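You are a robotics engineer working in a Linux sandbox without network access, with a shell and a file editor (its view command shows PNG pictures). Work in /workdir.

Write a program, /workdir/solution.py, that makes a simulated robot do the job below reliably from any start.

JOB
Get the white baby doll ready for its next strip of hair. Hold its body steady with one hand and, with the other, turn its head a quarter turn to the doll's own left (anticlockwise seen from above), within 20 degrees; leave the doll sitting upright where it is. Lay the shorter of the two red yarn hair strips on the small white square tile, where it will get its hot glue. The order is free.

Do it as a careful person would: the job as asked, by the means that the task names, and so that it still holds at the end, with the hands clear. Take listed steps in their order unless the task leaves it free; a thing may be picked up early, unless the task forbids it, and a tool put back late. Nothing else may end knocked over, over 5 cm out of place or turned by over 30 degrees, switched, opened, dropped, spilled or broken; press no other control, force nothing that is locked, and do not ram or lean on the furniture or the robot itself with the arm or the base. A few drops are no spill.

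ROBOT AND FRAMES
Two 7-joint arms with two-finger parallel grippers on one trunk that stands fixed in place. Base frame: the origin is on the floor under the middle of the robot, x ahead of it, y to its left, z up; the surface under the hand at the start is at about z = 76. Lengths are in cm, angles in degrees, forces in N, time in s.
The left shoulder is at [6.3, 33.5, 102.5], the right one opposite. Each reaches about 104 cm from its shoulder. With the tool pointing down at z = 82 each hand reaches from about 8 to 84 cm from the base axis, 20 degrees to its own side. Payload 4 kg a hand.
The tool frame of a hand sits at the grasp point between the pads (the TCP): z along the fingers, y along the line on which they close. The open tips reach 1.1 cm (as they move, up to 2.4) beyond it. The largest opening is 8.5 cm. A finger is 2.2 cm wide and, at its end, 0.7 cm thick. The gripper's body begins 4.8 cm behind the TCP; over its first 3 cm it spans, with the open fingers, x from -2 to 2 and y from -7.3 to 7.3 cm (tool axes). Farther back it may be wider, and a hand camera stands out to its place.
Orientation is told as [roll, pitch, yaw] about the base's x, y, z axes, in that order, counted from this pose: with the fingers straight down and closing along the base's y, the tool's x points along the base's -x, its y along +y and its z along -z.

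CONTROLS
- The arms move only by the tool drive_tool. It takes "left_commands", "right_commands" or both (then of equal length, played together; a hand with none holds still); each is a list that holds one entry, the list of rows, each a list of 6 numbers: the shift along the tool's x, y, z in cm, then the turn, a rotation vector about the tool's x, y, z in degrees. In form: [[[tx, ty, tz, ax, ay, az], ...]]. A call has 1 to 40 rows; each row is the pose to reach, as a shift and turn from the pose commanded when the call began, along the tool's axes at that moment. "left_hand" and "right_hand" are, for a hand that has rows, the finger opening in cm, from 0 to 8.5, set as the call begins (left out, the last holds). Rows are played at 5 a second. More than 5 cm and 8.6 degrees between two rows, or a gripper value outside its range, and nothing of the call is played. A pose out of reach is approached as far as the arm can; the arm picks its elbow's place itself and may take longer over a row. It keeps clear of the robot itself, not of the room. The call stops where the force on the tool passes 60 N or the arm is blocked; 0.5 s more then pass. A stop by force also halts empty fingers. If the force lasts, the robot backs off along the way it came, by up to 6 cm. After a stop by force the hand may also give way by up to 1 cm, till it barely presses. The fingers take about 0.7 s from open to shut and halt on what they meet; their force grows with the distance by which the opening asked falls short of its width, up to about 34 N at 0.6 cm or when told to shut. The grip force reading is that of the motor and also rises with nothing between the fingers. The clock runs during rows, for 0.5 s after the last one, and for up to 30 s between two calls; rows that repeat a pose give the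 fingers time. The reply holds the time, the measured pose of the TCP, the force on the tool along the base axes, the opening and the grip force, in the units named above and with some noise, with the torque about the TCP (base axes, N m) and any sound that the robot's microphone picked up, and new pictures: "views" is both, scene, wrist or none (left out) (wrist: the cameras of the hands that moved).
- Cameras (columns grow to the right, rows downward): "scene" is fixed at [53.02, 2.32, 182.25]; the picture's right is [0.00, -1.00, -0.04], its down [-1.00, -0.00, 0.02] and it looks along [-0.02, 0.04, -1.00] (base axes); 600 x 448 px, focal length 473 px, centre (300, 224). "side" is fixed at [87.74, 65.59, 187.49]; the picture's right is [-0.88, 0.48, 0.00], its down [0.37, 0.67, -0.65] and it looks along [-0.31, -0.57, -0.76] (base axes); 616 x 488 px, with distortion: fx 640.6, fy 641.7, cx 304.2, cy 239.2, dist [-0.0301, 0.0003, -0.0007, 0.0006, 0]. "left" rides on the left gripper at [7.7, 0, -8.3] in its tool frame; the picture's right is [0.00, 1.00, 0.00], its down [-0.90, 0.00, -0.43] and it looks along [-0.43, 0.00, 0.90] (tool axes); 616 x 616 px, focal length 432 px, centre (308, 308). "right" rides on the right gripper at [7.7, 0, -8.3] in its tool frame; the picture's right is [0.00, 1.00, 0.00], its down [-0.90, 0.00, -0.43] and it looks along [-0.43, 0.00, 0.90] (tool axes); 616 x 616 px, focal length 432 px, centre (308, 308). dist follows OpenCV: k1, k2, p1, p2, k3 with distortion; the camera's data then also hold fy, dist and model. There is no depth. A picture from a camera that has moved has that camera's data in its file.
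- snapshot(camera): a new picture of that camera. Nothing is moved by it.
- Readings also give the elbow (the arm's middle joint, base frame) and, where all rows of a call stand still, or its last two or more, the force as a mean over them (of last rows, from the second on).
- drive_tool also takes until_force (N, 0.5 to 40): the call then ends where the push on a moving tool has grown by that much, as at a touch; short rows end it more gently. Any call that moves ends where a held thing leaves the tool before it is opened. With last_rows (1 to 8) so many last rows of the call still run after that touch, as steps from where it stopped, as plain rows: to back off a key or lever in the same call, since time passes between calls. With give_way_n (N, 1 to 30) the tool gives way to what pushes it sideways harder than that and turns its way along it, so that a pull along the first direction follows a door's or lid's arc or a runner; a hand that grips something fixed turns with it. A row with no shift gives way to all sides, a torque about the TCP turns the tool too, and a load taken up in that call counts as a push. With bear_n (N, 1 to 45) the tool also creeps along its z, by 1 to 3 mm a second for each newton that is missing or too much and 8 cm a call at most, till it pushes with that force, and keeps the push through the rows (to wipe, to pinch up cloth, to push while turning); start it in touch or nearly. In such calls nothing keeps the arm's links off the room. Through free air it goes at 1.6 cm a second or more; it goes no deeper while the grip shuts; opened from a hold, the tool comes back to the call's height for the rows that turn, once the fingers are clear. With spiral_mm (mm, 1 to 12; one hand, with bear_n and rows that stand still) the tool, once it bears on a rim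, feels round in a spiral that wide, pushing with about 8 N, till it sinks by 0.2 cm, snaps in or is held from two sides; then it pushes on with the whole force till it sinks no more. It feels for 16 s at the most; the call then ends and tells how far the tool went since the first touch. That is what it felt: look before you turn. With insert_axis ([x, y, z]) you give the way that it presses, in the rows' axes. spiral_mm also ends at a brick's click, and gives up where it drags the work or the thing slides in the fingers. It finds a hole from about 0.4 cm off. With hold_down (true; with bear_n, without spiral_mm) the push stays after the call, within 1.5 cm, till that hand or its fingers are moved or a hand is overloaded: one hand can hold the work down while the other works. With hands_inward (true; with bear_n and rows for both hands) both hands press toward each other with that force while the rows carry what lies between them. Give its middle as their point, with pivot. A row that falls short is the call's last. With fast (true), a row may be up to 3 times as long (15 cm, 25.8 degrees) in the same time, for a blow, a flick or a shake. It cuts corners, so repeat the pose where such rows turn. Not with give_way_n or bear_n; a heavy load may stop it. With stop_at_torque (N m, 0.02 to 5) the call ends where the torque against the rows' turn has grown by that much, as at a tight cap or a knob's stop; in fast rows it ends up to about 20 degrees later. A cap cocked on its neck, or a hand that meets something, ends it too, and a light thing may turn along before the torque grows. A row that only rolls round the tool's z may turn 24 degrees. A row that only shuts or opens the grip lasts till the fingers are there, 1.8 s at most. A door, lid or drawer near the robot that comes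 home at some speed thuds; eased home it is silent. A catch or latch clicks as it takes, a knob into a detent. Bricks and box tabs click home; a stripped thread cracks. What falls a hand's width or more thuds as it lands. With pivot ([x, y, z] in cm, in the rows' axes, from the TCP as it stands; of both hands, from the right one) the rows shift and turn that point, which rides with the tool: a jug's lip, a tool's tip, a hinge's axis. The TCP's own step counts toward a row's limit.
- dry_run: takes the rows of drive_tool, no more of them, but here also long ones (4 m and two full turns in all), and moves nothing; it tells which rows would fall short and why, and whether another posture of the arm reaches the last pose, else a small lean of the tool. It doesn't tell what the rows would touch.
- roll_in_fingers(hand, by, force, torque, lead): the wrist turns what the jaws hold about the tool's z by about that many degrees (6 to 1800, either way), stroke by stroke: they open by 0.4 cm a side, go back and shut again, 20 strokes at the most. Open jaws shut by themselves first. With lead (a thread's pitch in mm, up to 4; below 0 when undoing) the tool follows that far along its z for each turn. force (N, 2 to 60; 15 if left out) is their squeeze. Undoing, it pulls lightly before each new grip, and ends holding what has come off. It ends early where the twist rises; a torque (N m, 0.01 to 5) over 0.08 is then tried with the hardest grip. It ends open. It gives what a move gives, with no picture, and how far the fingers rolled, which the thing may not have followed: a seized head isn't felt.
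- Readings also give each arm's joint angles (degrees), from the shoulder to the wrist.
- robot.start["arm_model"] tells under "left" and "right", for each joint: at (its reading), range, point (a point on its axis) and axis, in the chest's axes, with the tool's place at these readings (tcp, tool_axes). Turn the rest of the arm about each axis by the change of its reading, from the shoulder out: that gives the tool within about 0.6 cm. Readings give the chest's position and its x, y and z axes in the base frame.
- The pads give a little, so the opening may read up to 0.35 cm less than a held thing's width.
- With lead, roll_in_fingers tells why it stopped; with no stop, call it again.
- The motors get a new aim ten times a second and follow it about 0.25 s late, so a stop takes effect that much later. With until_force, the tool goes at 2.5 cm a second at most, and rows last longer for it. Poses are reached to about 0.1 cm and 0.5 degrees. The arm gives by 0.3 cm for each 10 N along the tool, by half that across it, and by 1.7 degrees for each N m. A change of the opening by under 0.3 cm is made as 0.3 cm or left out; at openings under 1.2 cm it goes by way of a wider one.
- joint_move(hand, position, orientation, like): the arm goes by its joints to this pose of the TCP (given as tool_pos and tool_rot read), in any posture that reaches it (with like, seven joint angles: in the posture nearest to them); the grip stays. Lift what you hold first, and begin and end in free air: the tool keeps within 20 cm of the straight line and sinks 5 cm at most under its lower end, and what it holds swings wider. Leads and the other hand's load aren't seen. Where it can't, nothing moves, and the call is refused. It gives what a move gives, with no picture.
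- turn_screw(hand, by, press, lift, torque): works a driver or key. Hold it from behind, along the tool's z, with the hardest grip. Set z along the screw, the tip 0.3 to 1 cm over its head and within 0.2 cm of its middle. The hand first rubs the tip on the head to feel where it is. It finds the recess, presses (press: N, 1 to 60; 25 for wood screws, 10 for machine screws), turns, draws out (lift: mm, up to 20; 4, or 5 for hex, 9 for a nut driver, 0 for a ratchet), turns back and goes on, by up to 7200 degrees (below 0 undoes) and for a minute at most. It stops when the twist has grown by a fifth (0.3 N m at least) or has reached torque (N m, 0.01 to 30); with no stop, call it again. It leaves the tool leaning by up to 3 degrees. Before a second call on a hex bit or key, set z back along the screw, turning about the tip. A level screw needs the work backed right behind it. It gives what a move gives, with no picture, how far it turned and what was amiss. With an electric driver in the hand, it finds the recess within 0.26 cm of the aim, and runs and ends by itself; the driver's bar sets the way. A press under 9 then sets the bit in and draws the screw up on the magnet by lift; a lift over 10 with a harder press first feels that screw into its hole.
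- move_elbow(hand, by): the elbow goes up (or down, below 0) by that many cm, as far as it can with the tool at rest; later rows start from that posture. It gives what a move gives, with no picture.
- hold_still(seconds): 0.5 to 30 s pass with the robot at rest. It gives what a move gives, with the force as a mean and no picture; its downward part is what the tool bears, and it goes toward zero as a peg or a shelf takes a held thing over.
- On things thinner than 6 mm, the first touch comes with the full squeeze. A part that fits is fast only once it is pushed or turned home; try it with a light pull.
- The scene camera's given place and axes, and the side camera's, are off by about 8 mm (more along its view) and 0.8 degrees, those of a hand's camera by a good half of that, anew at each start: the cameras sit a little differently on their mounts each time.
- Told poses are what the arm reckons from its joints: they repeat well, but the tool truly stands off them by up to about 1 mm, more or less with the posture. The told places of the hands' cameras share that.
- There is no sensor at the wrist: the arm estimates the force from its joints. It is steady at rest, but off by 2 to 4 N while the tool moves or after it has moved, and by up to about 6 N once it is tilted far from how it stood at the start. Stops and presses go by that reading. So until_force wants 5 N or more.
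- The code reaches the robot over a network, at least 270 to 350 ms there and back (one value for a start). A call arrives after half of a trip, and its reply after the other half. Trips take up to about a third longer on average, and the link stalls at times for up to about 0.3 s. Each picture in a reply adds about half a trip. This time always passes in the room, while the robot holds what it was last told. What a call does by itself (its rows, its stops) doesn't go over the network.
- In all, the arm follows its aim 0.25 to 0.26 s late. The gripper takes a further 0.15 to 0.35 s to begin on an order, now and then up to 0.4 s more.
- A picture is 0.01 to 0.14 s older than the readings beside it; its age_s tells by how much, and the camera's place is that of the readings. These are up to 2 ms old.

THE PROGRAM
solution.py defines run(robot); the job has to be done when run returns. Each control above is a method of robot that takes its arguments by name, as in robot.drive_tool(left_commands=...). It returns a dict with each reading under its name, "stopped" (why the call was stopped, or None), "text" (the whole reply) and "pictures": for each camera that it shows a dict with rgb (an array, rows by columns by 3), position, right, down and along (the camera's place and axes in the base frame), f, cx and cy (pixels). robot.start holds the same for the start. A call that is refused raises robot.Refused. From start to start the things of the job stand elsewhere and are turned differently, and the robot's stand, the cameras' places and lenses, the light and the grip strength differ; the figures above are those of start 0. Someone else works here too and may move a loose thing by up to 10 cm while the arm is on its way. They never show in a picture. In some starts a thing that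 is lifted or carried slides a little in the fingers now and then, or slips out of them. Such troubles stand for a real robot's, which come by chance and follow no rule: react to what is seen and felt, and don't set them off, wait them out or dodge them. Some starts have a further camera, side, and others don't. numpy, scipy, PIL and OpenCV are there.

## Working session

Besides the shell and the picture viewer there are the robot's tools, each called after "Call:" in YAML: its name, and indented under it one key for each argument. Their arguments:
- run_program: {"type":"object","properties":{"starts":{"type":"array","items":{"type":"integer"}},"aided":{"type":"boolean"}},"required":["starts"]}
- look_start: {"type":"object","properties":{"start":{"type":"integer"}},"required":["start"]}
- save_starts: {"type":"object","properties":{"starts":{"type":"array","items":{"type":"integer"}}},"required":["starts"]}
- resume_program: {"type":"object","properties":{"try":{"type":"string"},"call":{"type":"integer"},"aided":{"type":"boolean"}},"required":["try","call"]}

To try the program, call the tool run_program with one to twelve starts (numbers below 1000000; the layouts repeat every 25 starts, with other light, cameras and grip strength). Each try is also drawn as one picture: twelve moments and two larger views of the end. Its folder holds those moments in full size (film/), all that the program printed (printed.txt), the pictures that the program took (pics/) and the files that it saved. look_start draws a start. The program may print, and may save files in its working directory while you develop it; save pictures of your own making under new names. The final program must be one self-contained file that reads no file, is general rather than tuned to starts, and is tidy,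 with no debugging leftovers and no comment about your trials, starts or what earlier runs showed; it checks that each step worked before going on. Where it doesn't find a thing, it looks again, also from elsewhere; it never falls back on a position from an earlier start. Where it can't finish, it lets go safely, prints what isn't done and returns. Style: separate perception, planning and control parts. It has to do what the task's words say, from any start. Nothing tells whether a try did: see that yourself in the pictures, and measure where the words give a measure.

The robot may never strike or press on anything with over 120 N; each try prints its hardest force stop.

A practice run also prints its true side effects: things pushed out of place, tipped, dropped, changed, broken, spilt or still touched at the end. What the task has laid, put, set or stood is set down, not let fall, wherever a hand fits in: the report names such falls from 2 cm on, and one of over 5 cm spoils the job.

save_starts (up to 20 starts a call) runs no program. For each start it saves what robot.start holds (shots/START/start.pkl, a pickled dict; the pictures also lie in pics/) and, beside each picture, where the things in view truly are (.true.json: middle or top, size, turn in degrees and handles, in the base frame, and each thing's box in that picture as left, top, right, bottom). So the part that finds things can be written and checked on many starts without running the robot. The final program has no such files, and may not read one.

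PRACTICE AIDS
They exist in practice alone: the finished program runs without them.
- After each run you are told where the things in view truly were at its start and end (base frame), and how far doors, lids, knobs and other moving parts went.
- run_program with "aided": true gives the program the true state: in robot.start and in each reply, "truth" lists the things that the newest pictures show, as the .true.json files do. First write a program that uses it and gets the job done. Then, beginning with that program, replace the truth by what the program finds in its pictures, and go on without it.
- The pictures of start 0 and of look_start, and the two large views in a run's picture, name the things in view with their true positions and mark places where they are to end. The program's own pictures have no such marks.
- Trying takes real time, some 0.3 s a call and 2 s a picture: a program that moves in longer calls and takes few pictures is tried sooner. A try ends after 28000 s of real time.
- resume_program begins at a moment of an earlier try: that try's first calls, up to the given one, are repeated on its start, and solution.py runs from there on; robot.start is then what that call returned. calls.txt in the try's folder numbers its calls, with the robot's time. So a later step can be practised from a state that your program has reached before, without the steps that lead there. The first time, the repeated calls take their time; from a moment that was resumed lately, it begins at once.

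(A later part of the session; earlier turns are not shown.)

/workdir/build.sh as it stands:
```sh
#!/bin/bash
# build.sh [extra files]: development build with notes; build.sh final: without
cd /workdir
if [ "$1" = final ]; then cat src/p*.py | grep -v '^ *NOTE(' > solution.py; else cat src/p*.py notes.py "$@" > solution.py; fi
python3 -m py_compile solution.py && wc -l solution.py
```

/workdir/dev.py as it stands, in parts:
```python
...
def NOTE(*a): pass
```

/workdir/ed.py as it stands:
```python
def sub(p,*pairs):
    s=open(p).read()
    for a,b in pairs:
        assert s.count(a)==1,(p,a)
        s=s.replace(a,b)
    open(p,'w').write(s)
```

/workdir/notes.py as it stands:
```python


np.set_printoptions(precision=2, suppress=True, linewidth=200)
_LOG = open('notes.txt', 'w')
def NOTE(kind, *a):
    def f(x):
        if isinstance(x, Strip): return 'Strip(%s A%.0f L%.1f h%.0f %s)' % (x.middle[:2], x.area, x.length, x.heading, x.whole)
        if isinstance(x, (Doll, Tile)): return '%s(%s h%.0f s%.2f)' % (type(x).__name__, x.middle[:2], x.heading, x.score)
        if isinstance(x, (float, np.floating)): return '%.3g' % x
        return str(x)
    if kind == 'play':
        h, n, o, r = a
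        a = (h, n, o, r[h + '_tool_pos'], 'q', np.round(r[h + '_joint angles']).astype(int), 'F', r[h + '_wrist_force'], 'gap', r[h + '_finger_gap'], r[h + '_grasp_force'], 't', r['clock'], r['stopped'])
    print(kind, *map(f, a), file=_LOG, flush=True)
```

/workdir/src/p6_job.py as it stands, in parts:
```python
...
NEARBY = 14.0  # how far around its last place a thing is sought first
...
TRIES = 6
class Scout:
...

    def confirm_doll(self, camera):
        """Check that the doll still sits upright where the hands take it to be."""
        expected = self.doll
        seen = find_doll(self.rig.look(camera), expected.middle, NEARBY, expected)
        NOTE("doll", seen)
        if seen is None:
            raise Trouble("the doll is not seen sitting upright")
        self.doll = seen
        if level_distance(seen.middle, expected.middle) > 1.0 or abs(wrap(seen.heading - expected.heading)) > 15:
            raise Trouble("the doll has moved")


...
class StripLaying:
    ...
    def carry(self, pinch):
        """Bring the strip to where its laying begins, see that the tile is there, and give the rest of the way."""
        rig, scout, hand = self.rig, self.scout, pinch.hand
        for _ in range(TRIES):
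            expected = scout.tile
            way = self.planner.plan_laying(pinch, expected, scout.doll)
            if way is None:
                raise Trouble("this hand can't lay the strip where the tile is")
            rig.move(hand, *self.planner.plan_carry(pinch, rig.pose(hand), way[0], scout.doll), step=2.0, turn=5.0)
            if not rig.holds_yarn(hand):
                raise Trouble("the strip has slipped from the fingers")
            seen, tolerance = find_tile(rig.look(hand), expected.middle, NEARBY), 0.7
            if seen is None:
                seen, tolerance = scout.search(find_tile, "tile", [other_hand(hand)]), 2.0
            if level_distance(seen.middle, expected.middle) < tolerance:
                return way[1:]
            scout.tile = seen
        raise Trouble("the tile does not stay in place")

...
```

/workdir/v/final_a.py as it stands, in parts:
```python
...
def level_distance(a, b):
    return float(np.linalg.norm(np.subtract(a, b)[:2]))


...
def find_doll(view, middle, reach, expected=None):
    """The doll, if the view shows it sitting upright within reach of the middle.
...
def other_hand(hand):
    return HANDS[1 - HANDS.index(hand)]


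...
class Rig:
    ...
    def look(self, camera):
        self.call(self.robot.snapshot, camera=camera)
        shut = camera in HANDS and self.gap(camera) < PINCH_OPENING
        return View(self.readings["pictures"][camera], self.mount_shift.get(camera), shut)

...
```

```bash
cd /workdir && cat src/p1_view.py src/p2_doll.py
```

```text
# =============================================================================
# Perception
# =============================================================================

CAMERA_IN_TOOL = np.array([7.7, 0.0, -8.3])
CAMERA_AXES_IN_TOOL = np.array([[0.0, 1.0, 0.0], [-0.9026, 0.0, -0.4305], [-0.4305, 0.0, 0.9026]])
FULL_OPENING = 8.5


def sample(image, pixels):
    """The image's values at (column, row) places of any shape; zero outside it."""
    flat = pixels.reshape(-1, 2).astype(np.float32)
    count = len(flat)
    flat = np.pad(flat, ((0, -count % 1024), (0, 0))).reshape(-1, 1024, 2)
    values = cv2.remap(image, flat, None, cv2.INTER_LINEAR, borderValue=0)
    return values.reshape(-1, *image.shape[2:])[:count].reshape(pixels.shape[:-1] + image.shape[2:])


class View:
    """A picture with its camera's geometry, and the feature images made from it."""

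    def __init__(self, picture, mount_shift=None, fingers_shut=False):
        self.rgb = np.asarray(picture["rgb"])[..., :3]
        self.axes = np.array([picture["right"], picture["down"], picture["along"]], float)
        self.origin = np.array(picture["position"], float)
        self.on_hand = mount_shift is not None
        self.fingers_shut = fingers_shut
        if self.on_hand:
            self.origin += mount_shift @ self.axes
        self.focal = np.array([picture["f"], picture.get("fy", picture["f"])], float)
        self.centre = np.array([picture["cx"], picture["cy"]], float) - 0.5
        self.distortion = picture.get("dist")
        self._edges = {}

    def pixels_of_rays(self, rays):
        """Pixels of points given in the camera's own axes; far outside for those behind it."""
        depth = rays[..., 2:]
        xy = np.where(depth > 0.1, rays[..., :2] / np.maximum(depth, 0.1), 9.0)
        if self.distortion is not None:
            k1, k2, p1, p2, k3 = self.distortion
            x, y = xy[..., 0], xy[..., 1]
            r2 = np.minimum(x * x + y * y, 2.0)
            gain = 1 + r2 * (k1 + r2 * (k2 + r2 * k3))
            xy = np.stack([x * gain + 2 * p1 * x * y + p2 * (r2 + 2 * x * x),
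                           y * gain + 2 * p2 * x * y + p1 * (r2 + 2 * y * y)], -1)
        return xy * self.focal + self.centre

    def project(self, points):
        return self.pixels_of_rays((np.asarray(points, float) - self.origin) @ self.axes.T)

    def shows(self, points, margin=2):
        pixels = self.project(points)
        size = np.array(self.rgb.shape[1::-1])
        return np.all((pixels >= margin) & (pixels < size - 1 - margin), -1)

    def shows_clearly(self, points):
        """Which points are in the picture and not where a hand camera sees its own fingers."""
        across, down = np.moveaxis((self.project(points) - self.centre) / self.focal, -1, 0)
        fingers = (np.abs(across) < 0.17) | (down > 0.33) if self.fingers_shut else np.abs(across) > 0.27
        return self.shows(points) & ~(self.on_hand & (down > 0.1) & fingers)

    def pixels_per_cm(self, point):
        return self.focal[0] / np.linalg.norm(point - self.origin)

    @cached_property
    def balanced(self):
        """Colours as shares of the table mat's colour, which fills most of any view."""
        colours = self.rgb.astype(np.float32) + 4
        coarse = colours[::4, ::4].reshape(-1, 3)
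        light = coarse.sum(1)
        return colours / np.median(coarse[light >= np.percentile(light, 45)], axis=0)

    def slopes(self, blur):
        """Slopes of the log colours along columns and rows, and the slope that mere grain has."""
        smooth = np.log(cv2.GaussianBlur(self.balanced, (0, 0), blur) + 0.1)
        along_u = cv2.Sobel(smooth, cv2.CV_32F, 1, 0, scale=1 / 8)
        along_v = cv2.Sobel(smooth, cv2.CV_32F, 0, 1, scale=1 / 8)
        grain = np.median(np.hypot(along_u, along_v)[::3, ::3])
        return along_u, along_v, float(max(grain, 0.002 / blur))

    def edges(self, blur):
        """Edge field blind to which side is lighter: the slope's doubled angle, of length up to 1."""
        if blur not in self._edges:
            u, v, grain = self.slopes(blur)
            energy = (u * u + v * v).mean(2) + (4 * grain) ** 2
            self._edges[blur] = np.dstack([(u * u - v * v).mean(2), (2 * u * v).mean(2)]) / energy[..., None]
        return self._edges[blur]

    def lightward(self, blur):
        """Edge field that points to the lighter side, of length up to 1."""
        u, v, grain = self.slopes(blur)
        slope = np.dstack([u.mean(2), v.mean(2)])
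        return slope / np.sqrt((slope ** 2).sum(2, keepdims=True) + (8 * grain) ** 2)

    @cached_property
    def redness(self):
        """How much of each pixel is red yarn, from 0 to 1; pink and brown count as none."""
        red, green, blue = np.moveaxis(cv2.GaussianBlur(self.balanced, (0, 0), 0.8), 2, 0)
        excess = red - green
        hue = (blue - green) / np.maximum(excess, 1e-3)
        share = (excess / (red + green + 0.1) - 0.05) / 0.25
        return (np.clip(share, 0, 1) * ((hue > -0.35) & (hue < 0.22))).astype(np.float32)


def best_of(finds):
    """The find with the highest score; None if nothing was found."""
    return max(filter(None, finds), key=lambda found: found.score, default=None)


def measure_mount_shift(picture):
    """How far a hand camera sits off its told place, in its own axes, from its open fingers' outline."""
    view = View(picture)
    field = view.lightward(1.2)
    share = np.linspace(0, 1, 8)[:, None]
    points, tangents, outward = [], [], []
    for side in (-1, 1):
        face = side * FULL_OPENING / 2
        for start, end, out in (((1.02, face + side * 0.1, 0.93), (1.02, face + side * 0.6, 0.93), (1, 0, 0)),
                                ((0.6, face, 1.1), (-0.5, face, 1.1), (0, -side, 0)),
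                                ((-1.1, face, 0.4), (-1.1, face, -2.2), (0, -side, 0))):
            points.append(start + share * np.subtract(end, start))
            tangents.append(np.tile(np.subtract(end, start), (len(share), 1)))
            outward.append(np.tile(out, (len(share), 1)))
    points, tangents, outward = (np.vstack(part) @ CAMERA_AXES_IN_TOOL.T for part in (points, tangents, outward))
    points -= CAMERA_AXES_IN_TOOL @ CAMERA_IN_TOOL
    pixels = view.pixels_of_rays(points)
    normals = unit(view.pixels_of_rays(points + 0.01 * tangents) - pixels)[:, ::-1] * [1, -1]
    normals *= np.sign((normals * (view.pixels_of_rays(points + 0.01 * outward) - pixels)).sum(1, keepdims=True))
    shift = np.zeros(3)
    for reach, count in (((1.1, 1.1, 1.8), 31), ((0.1, 0.1, 0.2), 11)):
        shifts = shift + grid_of(*[np.linspace(-extent, extent, count) for extent in reach])
        scores = (sample(field, view.pixels_of_rays(points - shifts[:, None])) * normals).sum(2).mean(1)
        shift = shifts[np.argmax(scores)]
    return shift


# --- The doll ----------------------------------------------------------------

@dataclass(frozen=True)
class Doll:
    middle: np.ndarray  # the point of the table under its neck
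    heading: float  # the way its legs point
    score: float

    def point(self, ahead, up):
        return self.middle + ahead * direction(self.heading) + up * UP


# The doll's shape as chains of balls: (ahead, left, up, radius) from its foot.
DOLL_HEAD = [(0.0, 0.0, 10.1, 2.8), (0.3, 0.0, 9.2, 2.5)]
DOLL_TRUNK = [(-0.25, 0.0, 2.35, 2.7), (-0.2, 0.0, 4.6, 2.5)]
DOLL_ARM = [(-0.1, 2.9, 5.4, 1.05), (1.4, 3.8, 4.3, 0.95), (3.2, 3.9, 3.9, 0.7), (4.9, 3.4, 4.2, 0.55)]
DOLL_LEG = [(0.6, 1.8, 1.3, 1.3), (3.4, 3.0, 1.2, 1.1), (6.0, 2.8, 0.9, 0.75), (6.9, 2.6, 2.4, 0.6)]


def doll_balls():
    """The balls of the doll's shape, the head's first."""
    def chain(joints, steps):
        joints = np.array(joints)
        places = np.linspace(0, len(joints) - 1, steps * (len(joints) - 1) + 1)
        return np.stack([np.interp(places, np.arange(len(joints)), column) for column in joints.T], 1)

    limbs = np.vstack([chain(DOLL_ARM, 3), chain(DOLL_LEG, 3)])
    return np.vstack([DOLL_HEAD, chain(DOLL_TRUNK, 2), limbs, limbs * [1, -1, 1, 1]])


DOLL_BALLS = doll_balls()


def ball_outlines(eye, centres, radii, count):
    """Points on the outline of each ball as seen from the eye, and the surface normals there."""
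    sight = centres - eye
    sine = (radii / np.linalg.norm(sight, axis=1))[:, None, None]
    sight = unit(sight)
    across = unit(np.cross(sight, [0.3, 0.9, 0.3]))
    angles = np.linspace(0, 2 * np.pi, count, endpoint=False)[None, :, None]
    ring = np.cos(angles) * across[:, None] + np.sin(angles) * np.cross(sight, across)[:, None]
    normals = np.sqrt(1 - sine ** 2) * ring - sine * sight[:, None]
    return centres[:, None] + np.reshape(radii, (-1, 1, 1)) * normals, normals


def doll_outline(view, foot, heading, count=24):
    """The visible outline of the doll's shape: points, normals, and the length that each stands for."""
    centres = foot + DOLL_BALLS[:, :3] @ turn_about("z", heading).T
    radii = DOLL_BALLS[:, 3]
    points, normals = (part.reshape(-1, 3) for part in ball_outlines(view.origin, centres, radii, count))
    back = unit(view.origin - points)
    offsets = centres[None] - points[:, None]
    ahead = np.maximum(np.einsum("pbk,pk->pb", offsets, back), 0)
    miss = (offsets ** 2).sum(2) - ahead ** 2
    visible = np.all(miss > (radii - 0.015) ** 2, 1) & (points[:, 2] > TABLE_Z + 0.2)
    return points[visible], normals[visible], np.repeat(radii, count)[visible]


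def edge_support(view, blur, points, normals):
    """How well the picture's edges run along an outline at each of its points, from -1 to 1."""
    pixels = view.project(points)
    u, v = np.moveaxis(unit(view.project(points + 0.01 * normals) - pixels), -1, 0)
    field = sample(view.edges(blur), pixels)
    return field[..., 0] * (u * u - v * v) + field[..., 1] * 2 * u * v


def blur_for(view, point, length):
    """The blur, in pixels and of a few sizes only, that suits features of that length at the point."""
    sizes = np.array([0.8, 1.2, 1.8, 2.7, 4.0])
    return float(sizes[np.argmin(np.abs(np.log(sizes / (length * view.pixels_per_cm(point)))))])


def head_candidates(view, middle, reach, count):
    """The places on the table over which the picture shows something most like a light ball."""
    step = 0.3
    axis = np.arange(-reach, reach + step / 2, step)
    _, _, height, radius = DOLL_HEAD[0]
    centres = grid_of(middle[0] + axis, middle[1] + axis, [TABLE_Z + height])
    seen = view.shows(centres) & (np.linalg.norm(centres - view.origin, axis=1) > 3 * radius)
    if not seen.any():
        return []
    shown = centres[seen]
    blur = blur_for(view, shown.mean(0), 0.12)
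    roundness = edge_support(view, blur, *ball_outlines(view.origin, shown, np.full(len(shown), radius), 24)).mean(1)
    whiteness = sample(cv2.blur(view.balanced, (7, 7)).min(2), view.project(shown))
    scores = np.full(len(centres), -1.0)
    scores[seen] = np.where(whiteness > 0.75, roundness, -1)
    image = scores.reshape(len(axis), -1)
    peaks = np.flatnonzero((image == ndimage.maximum_filter(image, 9)) & (image > 0.1))
    return [centres[peak] - height * UP for peak in peaks[np.argsort(-scores[peaks])][:count]]


def fit_doll(view, foot, headings, reach, step, sharpness):
    """The pose, of those headings and of the places around the foot, whose outline fits the view best."""
    axis = np.arange(-reach, reach + step / 2, step)
    shifts = grid_of(axis, axis, [0.0])
    blur = blur_for(view, foot + 6 * UP, sharpness)
    fits = []
    for heading in headings:
        points, normals, lengths = doll_outline(view, foot, heading)
        scores = edge_support(view, blur, points + shifts[:, None], normals) @ lengths / lengths.sum()
        fits.append(Doll(foot + shifts[np.argmax(scores)], float(wrap(heading)), float(scores.max())))
    return best_of(fits)


def refine_doll(view, doll):
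    doll = fit_doll(view, doll.middle, doll.heading + np.arange(-12, 13, 3), 0.45, 0.15, 0.12)
    return fit_doll(view, doll.middle, doll.heading + np.arange(-3, 4), 0.15, 0.05, 0.08)


def find_doll(view, middle, reach, expected=None):
    """The doll, if the view shows it sitting upright within reach of the middle.

    An expected pose is tried as well, since a gripper's fingers beside the doll can pass for its limbs.
    """
    rough = best_of(fit_doll(view, foot, np.arange(0, 360, 10), 0.25, 0.25, 0.15)
                    for foot in head_candidates(view, middle, reach, 5))
    doll = best_of(refine_doll(view, guess) for guess in (rough, expected) if guess)
    return doll if doll and doll.score >= 0.3 else None


def measure_head_turn(view, doll):
    """How far the head is turned to the doll's left, by where its left ear shows; None if it doesn't.

    At the ear's height the head is smooth but for the ear's rim.
    """
    facing = heading_of(view.origin - doll.middle)
    headings = facing + np.arange(-40, 41)
    rays = np.array([direction(heading) for heading in headings])
    band = doll.middle + 2.7 * rays + np.arange(8.9, 9.9, 0.05)[:, None, None] * UP
    shade = np.log(sample(view.balanced.mean(2), view.project(band)) + 0.1)
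    slopes = ndimage.gaussian_filter(shade, (1.5, 1.0), order=(0, 1), mode="nearest")
    slopes -= ndimage.gaussian_filter1d(slopes, 6, axis=1, mode="nearest")
    roughness = np.sqrt(ndimage.gaussian_filter1d((slopes ** 2).mean(0), 4, mode="nearest"))
    peak = 8 + int(np.argmax(roughness[8:-8]))
    NOTE("ear", headings[peak], roughness[peak], np.percentile(roughness, 30))
    if not view.shows(band).all() or roughness[peak] < 3 * np.percentile(roughness, 30):
        return None
    return float(wrap(headings[peak] - 90 - doll.heading))
```

View /workdir/runs/019_start122/film.png

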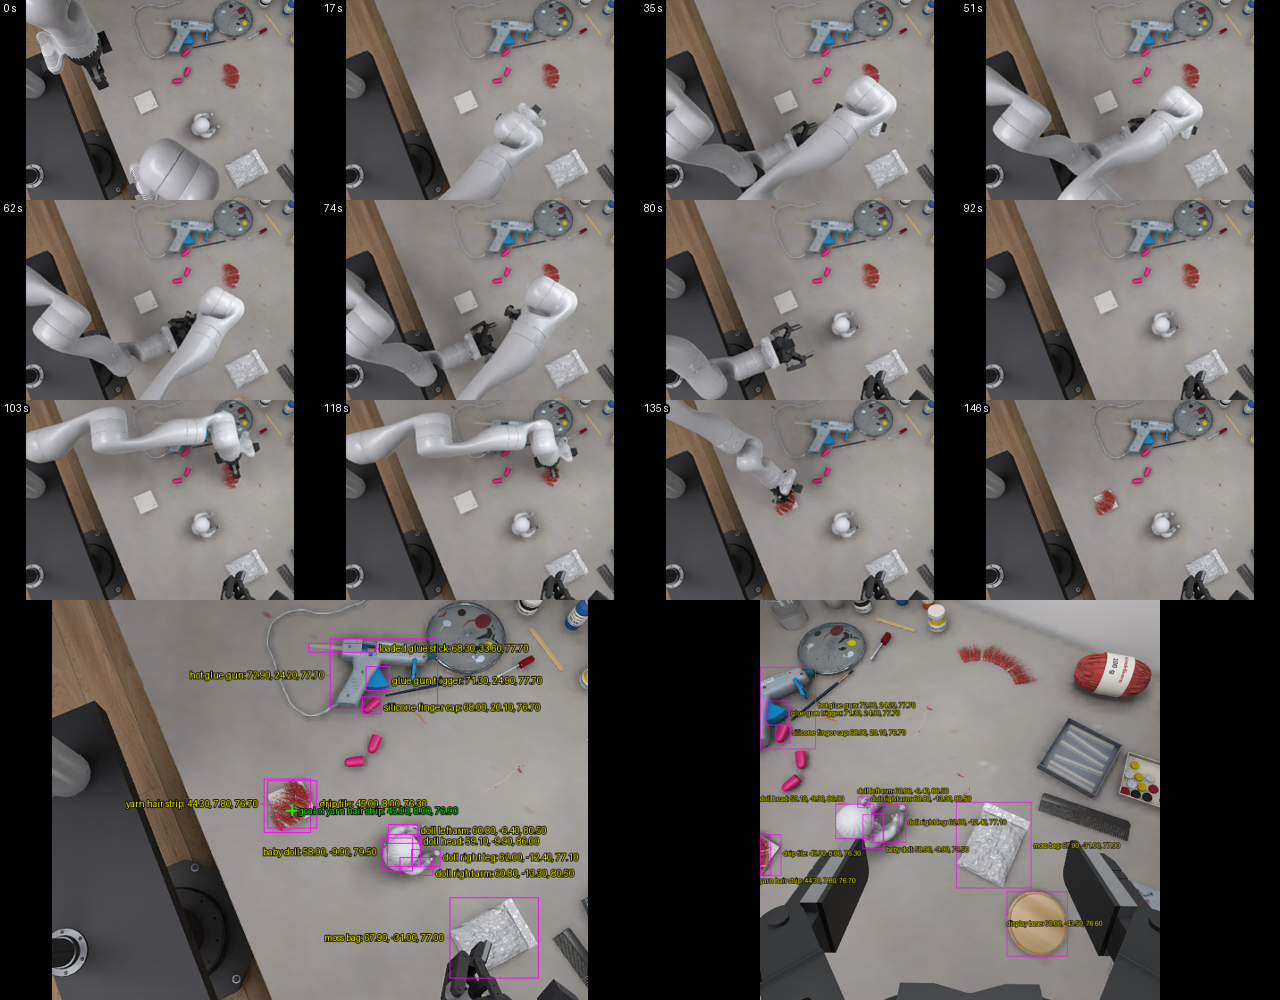

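```bash
cd /workdir && cp src/p6_job.py v/p6_before_glance.py && python3 - <<'EOF'
from ed import sub
sub('src/p6_job.py',
('''    def confirm_doll(self, camera):
''','''    def glance_at_doll(self, camera):
        """See from afar whether the doll has been moved, so that a low hand keeps clear of it."""
        seen = self.doll and find_doll(self.rig.look(camera), self.doll.middle, NEARBY, self.doll)
        NOTE("glance", camera, seen, self.doll)
        if seen and level_distance(seen.middle, self.doll.middle) > 2.0:
            self.doll = seen

    def confirm_doll(self, camera):
'''),
('''        rig, scout, hand = self.rig, self.scout, pinch.hand
        for _ in range(TRIES):
''','''        rig, scout, hand = self.rig, self.scout, pinch.hand
        scout.glance_at_doll(other_hand(hand))
        for _ in range(TRIES):
'''))
EOF
./build.sh
```

```text
1176 solution.py
```

Call:
run_program:
  starts: [127,128,129,130,131,132,133,134]

```text
start 127: the program ran to its end; ended at 152 s after 54 calls; force stops 0; side effects: none; picture: runs/020_start127/film.png
truly, at the start (base frame, cm): baby doll middle [53.8, -10.0, 79.5], turned -90.0 degrees; doll head middle [54.0, -10.0, 86.0], turned to -0.0 degrees (shut 0.0, open 90.0); yarn hair strip middle [75.3, 3.6, 76.1], its own corners [[74.2, 9.2, 76.1], [72.0, 0.7, 76.1], [78.5, 1.0, 76.1], [79.0, 6.7, 76.1]], 100% lying open; drip tile middle [40.0, 8.0, 76.3], turned -90.0 degrees; silicone finger cap middle [54.8, 10.7, 76.7], turned 161.0 degrees; silicone finger cap middle [60.0, 12.3, 76.7], turned -137.0 degrees; silicone finger cap middle [63.0, 20.1, 76.7], turned -161.0 degrees; doll left arm middle [55.6, -6.5, 80.5], turned to -0.0 degrees (shut 0.0, open 60.0); glue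 gun switch middle [67.3, 29.4, 79.5], slid to 0.8 (shut 0.0, open 0.8); glue gun trigger middle [66.3, 24.9, 77.7], turned to -0.0 degrees (shut 0.0, open 17.0)
truly, at the end (base frame, cm): baby doll middle [53.8, -10.1, 79.5], turned -91.0 degrees; doll head middle [54.0, -10.1, 86.0], turned to 90.0 degrees (shut 0.0, open 90.0); yarn hair strip middle [39.7, 8.2, 76.8], its own corners [[41.9, 13.2, 77.1], [35.4, 7.5, 76.7], [41.2, 4.4, 76.7], [44.4, 8.9, 77.2]], 100% lying open; drip tile middle [40.0, 8.0, 76.3], turned -90.0 degrees; loaded glue stick middle [63.3, 33.6, 77.7], slid to 0.0 (shut 0.0, open 11.0); doll right arm middle [55.6, -13.6, 80.5], turned to -0.0 degrees (shut 0.0, open 60.0); moss bag middle [62.9, -31.0, 77.0]; hot glue gun middle [67.9, 24.2, 77.7], turned -30.0 degrees; glue gun trigger middle [66.3, 24.9, 77.7], turned to -0.0 degrees (shut 0.0, open 17.0); silicone finger cap middle [63.0, 20.1, 76.7], turned -161.0 degrees; display base middle [55.0, -43.5, 76.6], turned -90.0 degrees; glue gun stand middle [73.7, 22.5, 77.7], turned to 0.0 degrees (shut 70.0, open 0.0); doll left arm middle [55.7, -6.7, 80.5], turned to -0.0 degrees (shut 0.0, open 60.0); doll right leg middle [56.9, -12.7, 77.1], turned to 0.0 degrees (shut 0.0, open 80.0); glue trimming middle [70.2, -21.2, 76.1], its own corners [[68.8, -20.0, 76.1], [70.3, -21.8, 76.1], [71.4, -22.0, 76.1], [71.5, -21.3, 76.1]], 100% lying open; silicone finger cap middle [60.0, 12.3, 76.7], turned -137.0 degrees
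truly, parts that move: doll head turns from 0 (shut) to 90 (open) degrees: -0 at the start, -0 to 90 on the way, 90 at the end; doll left arm turns from 0 (shut) to 60 (open) degrees: -0 at the start, -0 to -0 on the way, -0 at the end; glue gun switch slides from 0 (shut) to 8 (open) mm: 8 at the start, 8 to 8 on the way, 8 at the end; glue gun trigger turns from 0 (shut) to 17 (open) degrees: -0 at the start, -0 to -0 on the way, -0 at the end; loaded glue stick slides from 0 (shut) to 110 (open) mm: 0 at the start, 0 to 0 on the way, 0 at the end; glue gun stand turns from 70 (shut) to 0 (open) degrees: 0 at the start, 0 to 0 on the way, 0 at the end; doll right arm turns from 0 (shut) to 60 (open) degrees: -0 at the start, -0 to -0 on the way, -0 at the end; doll right leg turns from 0 (shut) to 80 (open) degrees: -0 at the start, -0 to 0.1 on the way, 0 at the end
Done: the head is turned and the shorter strip lies on the tile.

start 128: the program ran to its end; ended at 140 s after 52 calls; force stops 0; side effects: none; picture: runs/020_start128/film.png
truly, at the start (base frame, cm): baby doll middle [58.8, -20.0, 79.5], turned -90.0 degrees; doll head middle [59.0, -20.0, 86.0], turned to -0.0 degrees (shut 0.0, open 90.0); yarn hair strip middle [80.3, -6.4, 76.1], its own corners [[79.2, -0.8, 76.1], [77.0, -9.3, 76.1], [83.5, -9.0, 76.1], [84.0, -3.3, 76.1]], 100% lying open; drip tile middle [45.0, -2.0, 76.3], turned -90.0 degrees; doll right arm middle [60.6, -23.5, 80.5], turned to -0.0 degrees (shut 0.0, open 60.0); doll left arm middle [60.6, -16.5, 80.5], turned to -0.0 degrees (shut 0.0, open 60.0); doll right leg middle [61.9, -22.6, 77.1], turned to -0.0 degrees (shut 0.0, open 80.0); silicone finger cap middle [59.8, 0.7, 76.7],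 turned 161.0 degrees; doll left leg middle [61.9, -17.5, 77.1], turned to -0.0 degrees (shut 0.0, open 80.0); silicone finger cap middle [65.0, 2.3, 76.7], turned -137.0 degrees; moss bag middle [67.9, -41.0, 77.0]; silicone finger cap middle [68.0, 10.1, 76.7], turned -161.0 degrees; display base middle [60.0, -53.5, 76.6], turned -90.0 degrees; glue gun switch middle [72.3, 19.4, 79.5], slid to 0.8 (shut 0.0, open 0.8); loaded glue stick middle [68.3, 23.6, 77.7], slid to 0.0 (shut 0.0, open 11.0); glue gun trigger middle [71.3, 14.9, 77.7], turned to -0.0 degrees (shut 0.0, open 17.0)
truly, at the end (base frame, cm): baby doll middle [59.0, -20.0, 79.5], turned -91.0 degrees; doll head middle [59.2, -20.0, 86.0], turned to 89.9 degrees (shut 0.0, open 90.0); yarn hair strip middle [44.6, -2.7, 76.8], its own corners [[40.4, -1.0, 76.4], [44.7, -7.0, 76.5], [48.6, -1.7, 76.7], [44.7, 2.0, 76.8]], 100% lying open; drip tile middle [45.0, -2.0, 76.3], turned -90.0 degrees; doll right arm middle [60.8, -23.5, 80.5], turned to -0.0 degrees (shut 0.0, open 60.0); doll left arm middle [60.9, -16.6, 80.5], turned to -0.0 degrees (shut 0.0, open 60.0); doll right leg middle [62.1, -22.6, 77.1], turned to -0.0 degrees (shut 0.0, open 80.0); loaded glue stick middle [68.3, 23.6, 77.7], slid to 0.0 (shut 0.0, open 11.0); glue gun switch middle [72.3, 19.4, 79.5], slid to 0.8 (shut 0.0, open 0.8); doll left leg middle [62.1, -17.5, 77.1], turned to -0.0 degrees (shut 0.0, open 80.0); moss bag middle [67.9, -41.0, 77.0]; glue gun cord middle [65.4, 42.3, 76.6]; hot glue gun middle [72.9, 14.2, 77.7], turned -30.0 degrees; glue gun trigger middle [71.3, 14.9, 77.7], turned to -0.0 degrees (shut 0.0, open 17.0)
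truly, parts that move: doll head turns from 0 (shut) to 90 (open) degrees: -0 at the start, -0.2 to 89.9 on the way, 89.9 at the end; doll right arm turns from 0 (shut) to 60 (open) degrees: -0 at the start, -0 to -0 on the way, -0 at the end; doll left arm turns from 0 (shut) to 60 (open) degrees: -0 at the start, -0 to -0 on the way, -0 at the end; doll right leg turns from 0 (shut) to 80 (open) degrees: -0 at the start, -0 to 0.2 on the way, -0 at the end; doll left leg turns from 0 (shut) to 80 (open) degrees: -0 at the start, -0 to 0.1 on the way, -0 at the end; glue gun switch slides from 0 (shut) to 8 (open) mm: 8 at the start, 8 to 8 on the way, 8 at the end; loaded glue stick slides from 0 (shut) to 110 (open) mm: 0 at the start, 0 to 0 on the way, 0 at the end; glue gun trigger turns from 0 (shut) to 17 (open) degrees: -0 at the start, -0 to -0 on the way, -0 at the end
Done: the head is turned and the shorter strip lies on the tile.

start 129: the program ran to its end; ended at 152 s after 55 calls; force stops 0; side effects: none; picture: runs/020_start129/film.png
truly, at the start (base frame, cm): baby doll middle [58.8, -15.0, 79.5], turned -90.0 degrees; doll head middle [59.0, -15.0, 86.0], turned to -0.0 degrees (shut 0.0, open 90.0); yarn hair strip middle [80.3, -1.4, 76.1], its own corners [[79.2, 4.2, 76.1], [77.0, -4.3, 76.1], [83.5, -4.0, 76.1], [84.0, 1.7, 76.1]], 100% lying open; drip tile middle [45.0, 3.0, 76.3], turned -90.0 degrees; doll right arm middle [60.6, -18.5, 80.5], turned to -0.0 degrees (shut 0.0, open 60.0)
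truly, at the end (base frame, cm): baby doll middle [58.8, -15.0, 79.5], turned -91.0 degrees; doll head middle [59.0, -15.0, 86.0], turned to 90.0 degrees (shut 0.0, open 90.0); yarn hair strip middle [45.4, 3.5, 76.8], its own corners [[46.7, 8.7, 77.1], [41.4, 2.0, 76.7], [47.7, 0.1, 76.7], [49.6, 4.6, 76.6]], 100% lying open; drip tile middle [45.0, 3.0, 76.3], turned -90.0 degrees; doll right arm middle [60.6, -18.5, 80.5], turned to -0.0 degrees (shut 0.0, open 60.0); glue gun switch middle [72.3, 24.4, 79.5], slid to 0.8 (shut 0.0, open 0.8); loaded glue stick middle [68.3, 28.6, 77.7], slid to 0.0 (shut 0.0, open 11.0); doll left arm middle [60.7, -11.6, 80.5], turned to -0.0 degrees (shut 0.0, open 60.0); moss bag middle [67.9, -36.0, 77.0]; doll right leg middle [61.9, -17.6, 77.1], turned to 0.1 degrees (shut 0.0, open 80.0); hot glue gun middle [72.9, 19.2, 77.7], turned -30.0 degrees; glue gun trigger middle [71.3, 19.9, 77.7], turned to -0.0 degrees (shut 0.0, open 17.0); doll left leg middle [61.9, -12.5, 77.1], turned to 0.0 degrees (shut 0.0, open 80.0); silicone finger cap middle [68.0, 15.1, 76.7], turned -161.0 degrees
truly, parts that move: doll head turns from 0 (shut) to 90 (open) degrees: -0 at the start, -0 to 90 on the way, 90 at the end; doll right arm turns from 0 (shut) to 60 (open) degrees: -0 at the start, -0 to -0 on the way, -0 at the end; glue gun switch slides from 0 (shut) to 8 (open) mm: 8 at the start, 8 to 8 on the way, 8 at the end; loaded glue stick slides from 0 (shut) to 110 (open) mm: 0 at the start, 0 to 0 on the way, 0 at the end; glue gun trigger turns from 0 (shut) to 17 (open) degrees: -0 at the start, -0 to -0 on the way, -0 at the end; doll left arm turns from 0 (shut) to 60 (open) degrees: -0 at the start, -0 to -0 on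 the way, -0 at the end; doll right leg turns from 0 (shut) to 80 (open) degrees: -0 at the start, -0 to 0.1 on the way, 0.1 at the end; doll left leg turns from 0 (shut) to 80 (open) degrees: -0 at the start, -0 to -0 on the way, 0 at the end
Done: the head is turned and the shorter strip lies on the tile.

start 130: the program ran to its end; ended at 153 s after 54 calls; force stops 0; side effects: none; picture: runs/020_start130/film.png
truly, at the start (base frame, cm): baby doll middle [53.8, -10.0, 79.5], turned -90.0 degrees; doll head middle [54.0, -10.0, 86.0], turned to -0.0 degrees (shut 0.0, open 90.0); yarn hair strip middle [75.3, 3.6, 76.1], its own corners [[74.2, 9.2, 76.1], [72.0, 0.7, 76.1], [78.5, 1.0, 76.1], [79.0, 6.7, 76.1]], 100% lying open; drip tile middle [40.0, 8.0, 76.3], turned -90.0 degrees; silicone finger cap middle [54.8, 10.7, 76.7], turned 161.0 degrees
truly, at the end (base frame, cm): baby doll middle [54.0, -10.1, 79.5], turned -89.0 degrees; doll head middle [54.2, -10.1, 86.0], turned to 90.0 degrees (shut 0.0, open 90.0); yarn hair strip middle [39.7, 8.3, 76.8], its own corners [[41.9, 13.2, 77.4], [35.4, 7.7, 76.7], [41.2, 4.5, 76.7], [44.4, 8.9, 77.1]], 100% lying open; drip tile middle [40.0, 8.0, 76.3], turned -90.0 degrees; loaded glue stick middle [63.3, 33.6, 77.7], slid to 0.0 (shut 0.0, open 11.0); doll right arm middle [55.8, -13.6, 80.5], turned to -0.0 degrees (shut 0.0, open 60.0); moss bag middle [62.9, -31.0, 77.0]; hot glue gun middle [67.9, 24.2, 77.7], turned -30.0 degrees; glue gun trigger middle [66.3, 24.9, 77.7], turned to -0.0 degrees (shut 0.0, open 17.0); silicone finger cap middle [63.0, 20.1, 76.7], turned -161.0 degrees; display base middle [55.0, -43.5, 76.6], turned -90.0 degrees; glue gun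 stand middle [73.7, 22.5, 77.7], turned to 0.0 degrees (shut 70.0, open 0.0); doll left arm middle [55.8, -6.7, 80.5], turned to -0.0 degrees (shut 0.0, open 60.0); doll right leg middle [57.1, -12.7, 77.1], turned to 0.0 degrees (shut 0.0, open 80.0); glue trimming middle [70.2, -21.2, 76.1], its own corners [[68.8, -20.0, 76.1], [70.3, -21.8, 76.1], [71.4, -22.0, 76.1], [71.5, -21.3, 76.1]], 100% lying open; silicone finger cap middle [60.0, 12.3, 76.7], turned -137.0 degrees
truly, parts that move: doll head turns from 0 (shut) to 90 (open) degrees: -0 at the start, -0 to 90 on the way, 90 at the end; glue gun switch slides from 0 (shut) to 8 (open) mm: 8 at the start, 8 to 8 on the way, 8 at the end; loaded glue stick slides from 0 (shut) to 110 (open) mm: 0 at the start, 0 to 0 on the way, 0 at the end; glue gun trigger turns from 0 (shut) to 17 (open) degrees: -0 at the start, -0 to -0 on the way, -0 at the end; glue gun stand turns from 70 (shut) to 0 (open) degrees: 0 at the start, 0 to 0 on the way, 0 at the end; doll right arm turns from 0 (shut) to 60 (open) degrees: -0 at the start, -0 to -0 on the way, -0 at the end; doll left arm turns from 0 (shut) to 60 (open) degrees: -0 at the start, -0 to -0 on the way, -0 at the end; doll right leg turns from 0 (shut) to 80 (open) degrees: -0 at the start, -0 to -0 on the way, 0 at the end
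Done: the head is turned and the shorter strip lies on the tile.

start 131: the program ran to its end; ended at 143 s after 54 calls; force stops 0; side effects: none; picture: runs/020_start131/film.png
truly, at the start (base frame, cm): baby doll middle [53.8, -5.0, 79.5], turned -90.0 degrees; doll head middle [54.0, -5.0, 86.0], turned to -0.0 degrees (shut 0.0, open 90.0); yarn hair strip middle [75.3, 8.6, 76.1], its own corners [[74.2, 14.2, 76.1], [72.0, 5.7, 76.1], [78.5, 6.0, 76.1], [79.0, 11.7, 76.1]], 100% lying open; drip tile middle [40.0, 13.0, 76.3], turned -90.0 degrees; silicone finger cap middle [54.8, 15.7, 76.7], turned 161.0 degrees; doll left arm middle [55.6, -1.5, 80.5], turned to -0.0 degrees (shut 0.0, open 60.0); silicone finger cap middle [60.0, 17.3, 76.7], turned -137.0 degrees; silicone finger cap middle [63.0, 25.1, 76.7], turned -161.0 degrees; doll right arm middle [55.6, -8.5, 80.5], turned to -0.0 degrees (shut 0.0, open 60.0); doll left leg middle [56.9, -2.5, 77.1], turned to -0.0 degrees (shut 0.0, open 80.0); glue gun trigger middle [66.3, 29.9, 77.7], turned to -0.0 degrees (shut 0.0, open 17.0)
truly, at the end (base frame, cm): baby doll middle [53.9, -4.9, 79.5], turned -92.0 degrees; doll head middle [54.1, -4.9, 86.0], turned to 90.0 degrees (shut 0.0, open 90.0); yarn hair strip middle [40.5, 12.9, 76.9], its own corners [[41.2, 18.1, 76.7], [40.0, 12.1, 76.7], [41.7, 9.1, 76.7], [44.0, 13.6, 76.7]], 90% lying open; drip tile middle [40.0, 13.0, 76.3], turned -90.0 degrees; glue gun trigger middle [66.3, 29.9, 77.7], turned to -0.0 degrees (shut 0.0, open 17.0); hot glue gun middle [67.9, 29.2, 77.7], turned -30.0 degrees; moss bag middle [62.9, -26.0, 77.0]; loaded glue stick middle [63.3, 38.6, 77.7], slid to 0.0 (shut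 0.0, open 11.0); silicone finger cap middle [63.0, 25.1, 76.7], turned -161.0 degrees; display base middle [55.0, -38.5, 76.6], turned -90.0 degrees; silicone finger cap middle [60.0, 17.3, 76.7], turned -137.0 degrees; doll right arm middle [55.7, -8.4, 80.5], turned to -0.0 degrees (shut 0.0, open 60.0); glue gun stand middle [73.7, 27.5, 77.7], turned to 0.0 degrees (shut 70.0, open 0.0); silicone finger cap middle [54.8, 15.7, 76.7], turned 161.0 degrees; yarn end middle [74.1, 25.9, 76.4], its own corners [[73.5, 27.3, 76.1], [73.3, 24.3, 76.9], [74.7, 25.2, 76.4], [74.6, 26.9, 76.1]], 100% lying open
truly, parts that move: doll head turns from 0 (shut) to 90 (open) degrees: -0 at the start, -0 to 90 on the way, 90 at the end; doll left arm turns from 0 (shut) to 60 (open) degrees: -0 at the start, -0 to -0 on the way, -0 at the end; doll right arm turns from 0 (shut) to 60 (open) degrees: -0 at the start, -0 to -0 on the way, -0 at the end; doll left leg turns from 0 (shut) to 80 (open) degrees: -0 at the start, -0 to -0 on the way, 0 at the end; glue gun trigger turns from 0 (shut) to 17 (open) degrees: -0 at the start, -0 to -0 on the way, -0 at the end; glue gun switch slides from 0 (shut) to 8 (open) mm: 8 at the start, 8 to 8 on the way, 8 at the end; loaded glue stick slides from 0 (shut) to 110 (open) mm: 0 at the start, 0 to 0 on the way, 0 at the end; glue gun stand turns from 70 (shut) to 0 (open) degrees: 0 at the start, 0 to 0 on the way, 0 at the end
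Done: the head is turned and the shorter strip lies on the tile.

start 132: the program ran to its end; ended at 142 s after 53 calls; force stops 0; side effects: none; picture: runs/020_start132/film.png
truly, at the start (base frame, cm): baby doll middle [63.8, 0.0, 79.5], turned -90.0 degrees; doll head middle [64.0, 0.0, 86.0], turned to -0.0 degrees (shut 0.0, open 90.0); yarn hair strip middle [85.3, 13.7, 76.1], its own corners [[84.2, 19.2, 76.1], [82.0, 10.7, 76.1], [88.5, 11.0, 76.1], [89.0, 16.7, 76.1]], 100% lying open; drip tile middle [50.0, 18.0, 76.3], turned -90.0 degrees; doll right arm middle [65.6, -3.5, 80.5], turned to -0.0 degrees (shut 0.0, open 60.0); doll left arm middle [65.6, 3.5, 80.5], turned to -0.0 degrees (shut 0.0, open 60.0); doll right leg middle [66.9, -2.5, 77.1], turned to -0.0 degrees (shut 0.0, open 80.0); doll left leg middle [66.9, 2.5, 77.1], turned to -0.0 degrees (shut 0.0, open 80.0); display base middle [65.0, -33.5, 76.6], turned -90.0 degrees; moss bag middle [72.9, -21.0, 77.0]
truly, at the end (base frame, cm): baby doll middle [64.0, 0.0, 79.5], turned -91.0 degrees; doll head middle [64.2, 0.0, 86.0], turned to 90.0 degrees (shut 0.0, open 90.0); yarn hair strip middle [50.5, 18.3, 76.8], its own corners [[51.3, 23.3, 77.3], [46.5, 17.2, 76.7], [52.5, 14.6, 76.7], [54.8, 19.4, 76.5]], 100% lying open; drip tile middle [50.0, 18.0, 76.3], turned -90.0 degrees; display base middle [65.0, -33.5, 76.6], turned -90.0 degrees; silicone finger cap middle [64.8, 20.8, 76.7], turned 161.0 degrees; silicone finger cap middle [70.0, 22.3, 76.7], turned -137.0 degrees; silicone finger cap middle [73.0, 30.1, 76.7], turned -161.0 degrees; glue gun switch middle [77.2, 39.4, 79.5], slid to 0.8 (shut 0.0, open 0.8); glue gun trigger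 middle [76.3, 35.0, 77.7], turned to -0.0 degrees (shut 0.0, open 17.0); moss bag middle [72.9, -21.0, 77.0]
truly, parts that move: doll head turns from 0 (shut) to 90 (open) degrees: -0 at the start, -0 to 90 on the way, 90 at the end; doll right arm turns from 0 (shut) to 60 (open) degrees: -0 at the start, -0 to -0 on the way, -0 at the end; doll left arm turns from 0 (shut) to 60 (open) degrees: -0 at the start, -0 to -0 on the way, -0 at the end; doll right leg turns from 0 (shut) to 80 (open) degrees: -0 at the start, -0 to 0.1 on the way, -0 at the end; doll left leg turns from 0 (shut) to 80 (open) degrees: -0 at the start, -0 to -0 on the way, -0 at the end; glue gun trigger turns from 0 (shut) to 17 (open) degrees: -0 at the start, -0 to -0 on the way, -0 at the end; glue gun switch slides from 0 (shut) to 8 (open) mm: 8 at the start, 8 to 8 on the way, 8 at the end; loaded glue stick slides from 0 (shut) to 110 (open) mm: 0 at the start, 0 to 0 on the way, 0 at the end
Done: the head is turned and the shorter strip lies on the tile.

start 133: the program ran to its end; ended at 143 s after 53 calls; force stops 0; side effects: none; picture: runs/020_start133/film.png
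truly, at the start (base frame, cm): baby doll middle [53.8, -10.0, 79.5], turned -90.0 degrees; doll head middle [54.0, -10.0, 86.0], turned to -0.0 degrees (shut 0.0, open 90.0); yarn hair strip middle [75.3, 3.6, 76.1], its own corners [[74.2, 9.2, 76.1], [72.0, 0.7, 76.1], [78.5, 1.0, 76.1], [79.0, 6.7, 76.1]], 100% lying open; drip tile middle [40.0, 8.0, 76.3], turned -90.0 degrees; silicone finger cap middle [54.8, 10.7, 76.7], turned 161.0 degrees; doll left arm middle [55.6, -6.5, 80.5], turned to -0.0 degrees (shut 0.0, open 60.0); silicone finger cap middle [60.0, 12.3, 76.7], turned -137.0 degrees; silicone finger cap middle [63.0, 20.1, 76.7], turned -161.0 degrees; doll left leg middle [56.9, -7.5, 77.1], turned to -0.0 degrees (shut 0.0, open 80.0); doll right arm middle [55.6, -13.5, 80.5], turned to -0.0 degrees (shut 0.0, open 60.0); glue gun trigger middle [66.3, 24.9, 77.7], turned to -0.0 degrees (shut 0.0, open 17.0); hot glue gun middle [67.9, 24.2, 77.7], turned -30.0 degrees; doll right leg middle [56.9, -12.6, 77.1], turned to -0.0 degrees (shut 0.0, open 80.0); yarn end middle [71.2, 14.0, 76.1], its own corners [[70.2, 15.8, 76.1], [71.6, 11.9, 76.1], [71.9, 12.0, 76.1], [71.3, 14.7, 76.1]], 100% lying open; loaded glue stick middle [63.3, 33.6, 77.7], slid to 0.0 (shut 0.0, open 11.0)
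truly, at the end (base frame, cm): baby doll middle [53.9, -10.1, 79.5], turned -90.0 degrees; doll head middle [54.1, -10.1, 86.0], turned to 90.0 degrees (shut 0.0, open 90.0); yarn hair strip middle [40.8, 8.0, 76.8], its own corners [[42.0, 13.1, 77.8], [36.8, 6.9, 76.7], [42.8, 4.3, 76.7], [45.0, 9.3, 76.5]], 100% lying open; drip tile middle [40.0, 8.0, 76.3], turned -90.0 degrees; doll right arm middle [55.7, -13.6, 80.5], turned to -0.0 degrees (shut 0.0, open 60.0); loaded glue stick middle [63.3, 33.6, 77.7], slid to 0.0 (shut 0.0, open 11.0); moss bag middle [62.9, -31.0, 77.0]; hot glue gun middle [67.9, 24.2, 77.7], turned -30.0 degrees; glue gun trigger middle [66.3, 24.9, 77.7], turned to -0.0 degrees (shut 0.0, open 17.0); silicone finger cap middle [63.0, 20.1, 76.7], turned -161.0 degrees; display base middle [55.0, -43.5, 76.6], turned -90.0 degrees; glue gun stand middle [73.7, 22.5, 77.7], turned to 0.0 degrees (shut 70.0, open 0.0); doll left arm middle [55.7, -6.7, 80.5], turned to -0.0 degrees (shut 0.0, open 60.0); doll right leg middle [57.0, -12.7, 77.1], turned to -0.0 degrees (shut 0.0, open 80.0); glue trimming middle [70.2, -21.2, 76.1], its own corners [[68.8, -20.0, 76.1], [70.3, -21.8, 76.1], [71.4, -22.0, 76.1], [71.5, -21.3, 76.1]], 100% lying open; silicone finger cap middle [60.0, 12.3, 76.7], turned -137.0 degrees
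truly, parts that move: doll head turns from 0 (shut) to 90 (open) degrees: -0 at the start, -0.2 to 90 on the way, 90 at the end; doll left arm turns from 0 (shut) to 60 (open) degrees: -0 at the start, -0 to -0 on the way, -0 at the end; doll left leg turns from 0 (shut) to 80 (open) degrees: -0 at the start, -0 to 0.1 on the way, -0 at the end; doll right arm turns from 0 (shut) to 60 (open) degrees: -0 at the start, -0 to -0 on the way, -0 at the end; glue gun trigger turns from 0 (shut) to 17 (open) degrees: -0 at the start, -0 to -0 on the way, -0 at the end; doll right leg turns from 0 (shut) to 80 (open) degrees: -0 at the start, -0 to 0.1 on the way, -0 at the end; loaded glue stick slides from 0 (shut) to 110 (open) mm: 0 at the start, 0 to 0 on the way, 0 at the end; glue gun stand turns from 70 (shut) to 0 (open) degrees: 0 at the start, 0 to 0 on the way, 0 at the end
Done: the head is turned and the shorter strip lies on the tile.

start 134: the program ran to its end; ended at 152 s after 54 calls; force stops 0; side effects: none; picture: runs/020_start134/film.png
truly, at the start (base frame, cm): baby doll middle [58.8, -15.0, 79.5], turned -90.0 degrees; doll head middle [59.0, -15.0, 86.0], turned to -0.0 degrees (shut 0.0, open 90.0); yarn hair strip middle [80.3, -1.4, 76.1], its own corners [[79.2, 4.2, 76.1], [77.0, -4.3, 76.1], [83.5, -4.0, 76.1], [84.0, 1.7, 76.1]], 100% lying open; drip tile middle [45.0, 3.0, 76.3], turned -90.0 degrees; silicone finger cap middle [59.8, 5.7, 76.7], turned 161.0 degrees; silicone finger cap middle [65.0, 7.3, 76.7], turned -137.0 degrees; doll left arm middle [60.6, -11.5, 80.5], turned to -0.0 degrees (shut 0.0, open 60.0); silicone finger cap middle [68.0, 15.1, 76.7], turned -161.0 degrees; glue gun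 trigger middle [71.3, 19.9, 77.7], turned to -0.0 degrees (shut 0.0, open 17.0); glue gun switch middle [72.3, 24.4, 79.5], slid to 0.8 (shut 0.0, open 0.8); doll left leg middle [61.9, -12.5, 77.1], turned to -0.0 degrees (shut 0.0, open 80.0); loaded glue stick middle [68.3, 28.6, 77.7], slid to 0.0 (shut 0.0, open 11.0); hot glue gun middle [72.9, 19.2, 77.7], turned -30.0 degrees; doll right arm middle [60.6, -18.5, 80.5], turned to -0.0 degrees (shut 0.0, open 60.0)
truly, at the end (base frame, cm): baby doll middle [59.0, -15.2, 79.5], turned -91.0 degrees; doll head middle [59.2, -15.2, 86.0], turned to 90.0 degrees (shut 0.0, open 90.0); yarn hair strip middle [44.9, 2.8, 76.8], its own corners [[40.0, 4.2, 76.6], [45.8, -1.4, 76.7], [48.6, 4.5, 76.7], [44.0, 7.4, 77.2]], 100% lying open; drip tile middle [45.0, 3.0, 76.3], turned -90.0 degrees; doll right arm middle [60.8, -18.7, 80.5], turned to -0.0 degrees (shut 0.0, open 60.0); glue gun switch middle [72.3, 24.4, 79.5], slid to 0.8 (shut 0.0, open 0.8); loaded glue stick middle [68.3, 28.6, 77.7], slid to 0.0 (shut 0.0, open 11.0); doll left arm middle [60.8, -11.8, 80.5], turned to -0.0 degrees (shut 0.0, open 60.0); moss bag middle [67.9, -36.0, 77.0]; doll right leg middle [62.0, -17.8, 77.1], turned to -0.0 degrees (shut 0.0, open 80.0); hot glue gun middle [72.9, 19.2, 77.7], turned -30.0 degrees; glue gun trigger middle [71.3, 19.9, 77.7], turned to -0.0 degrees (shut 0.0, open 17.0); doll left leg middle [62.1, -12.7, 77.1], turned to -0.0 degrees (shut 0.0, open 80.0); silicone finger cap middle [68.0, 15.1, 76.7], turned -161.0 degrees
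truly, parts that move: doll head turns from 0 (shut) to 90 (open) degrees: -0 at the start, -0.3 to 90 on the way, 90 at the end; doll left arm turns from 0 (shut) to 60 (open) degrees: -0 at the start, -0 to -0 on the way, -0 at the end; glue gun trigger turns from 0 (shut) to 17 (open) degrees: -0 at the start, -0 to -0 on the way, -0 at the end; glue gun switch slides from 0 (shut) to 8 (open) mm: 8 at the start, 8 to 8 on the way, 8 at the end; doll left leg turns from 0 (shut) to 80 (open) degrees: -0 at the start, -0 to -0 on the way, -0 at the end; loaded glue stick slides from 0 (shut) to 110 (open) mm: 0 at the start, 0 to 0 on the way, 0 at the end; doll right arm turns from 0 (shut) to 60 (open) degrees: -0 at the start, -0 to -0 on the way, -0 at the end; doll right leg turns from 0 (shut) to 80 (open) degrees: -0 at the start, -0 to -0 on the way, -0 at the end
Done: the head is turned and the shorter strip lies on the tile.
```

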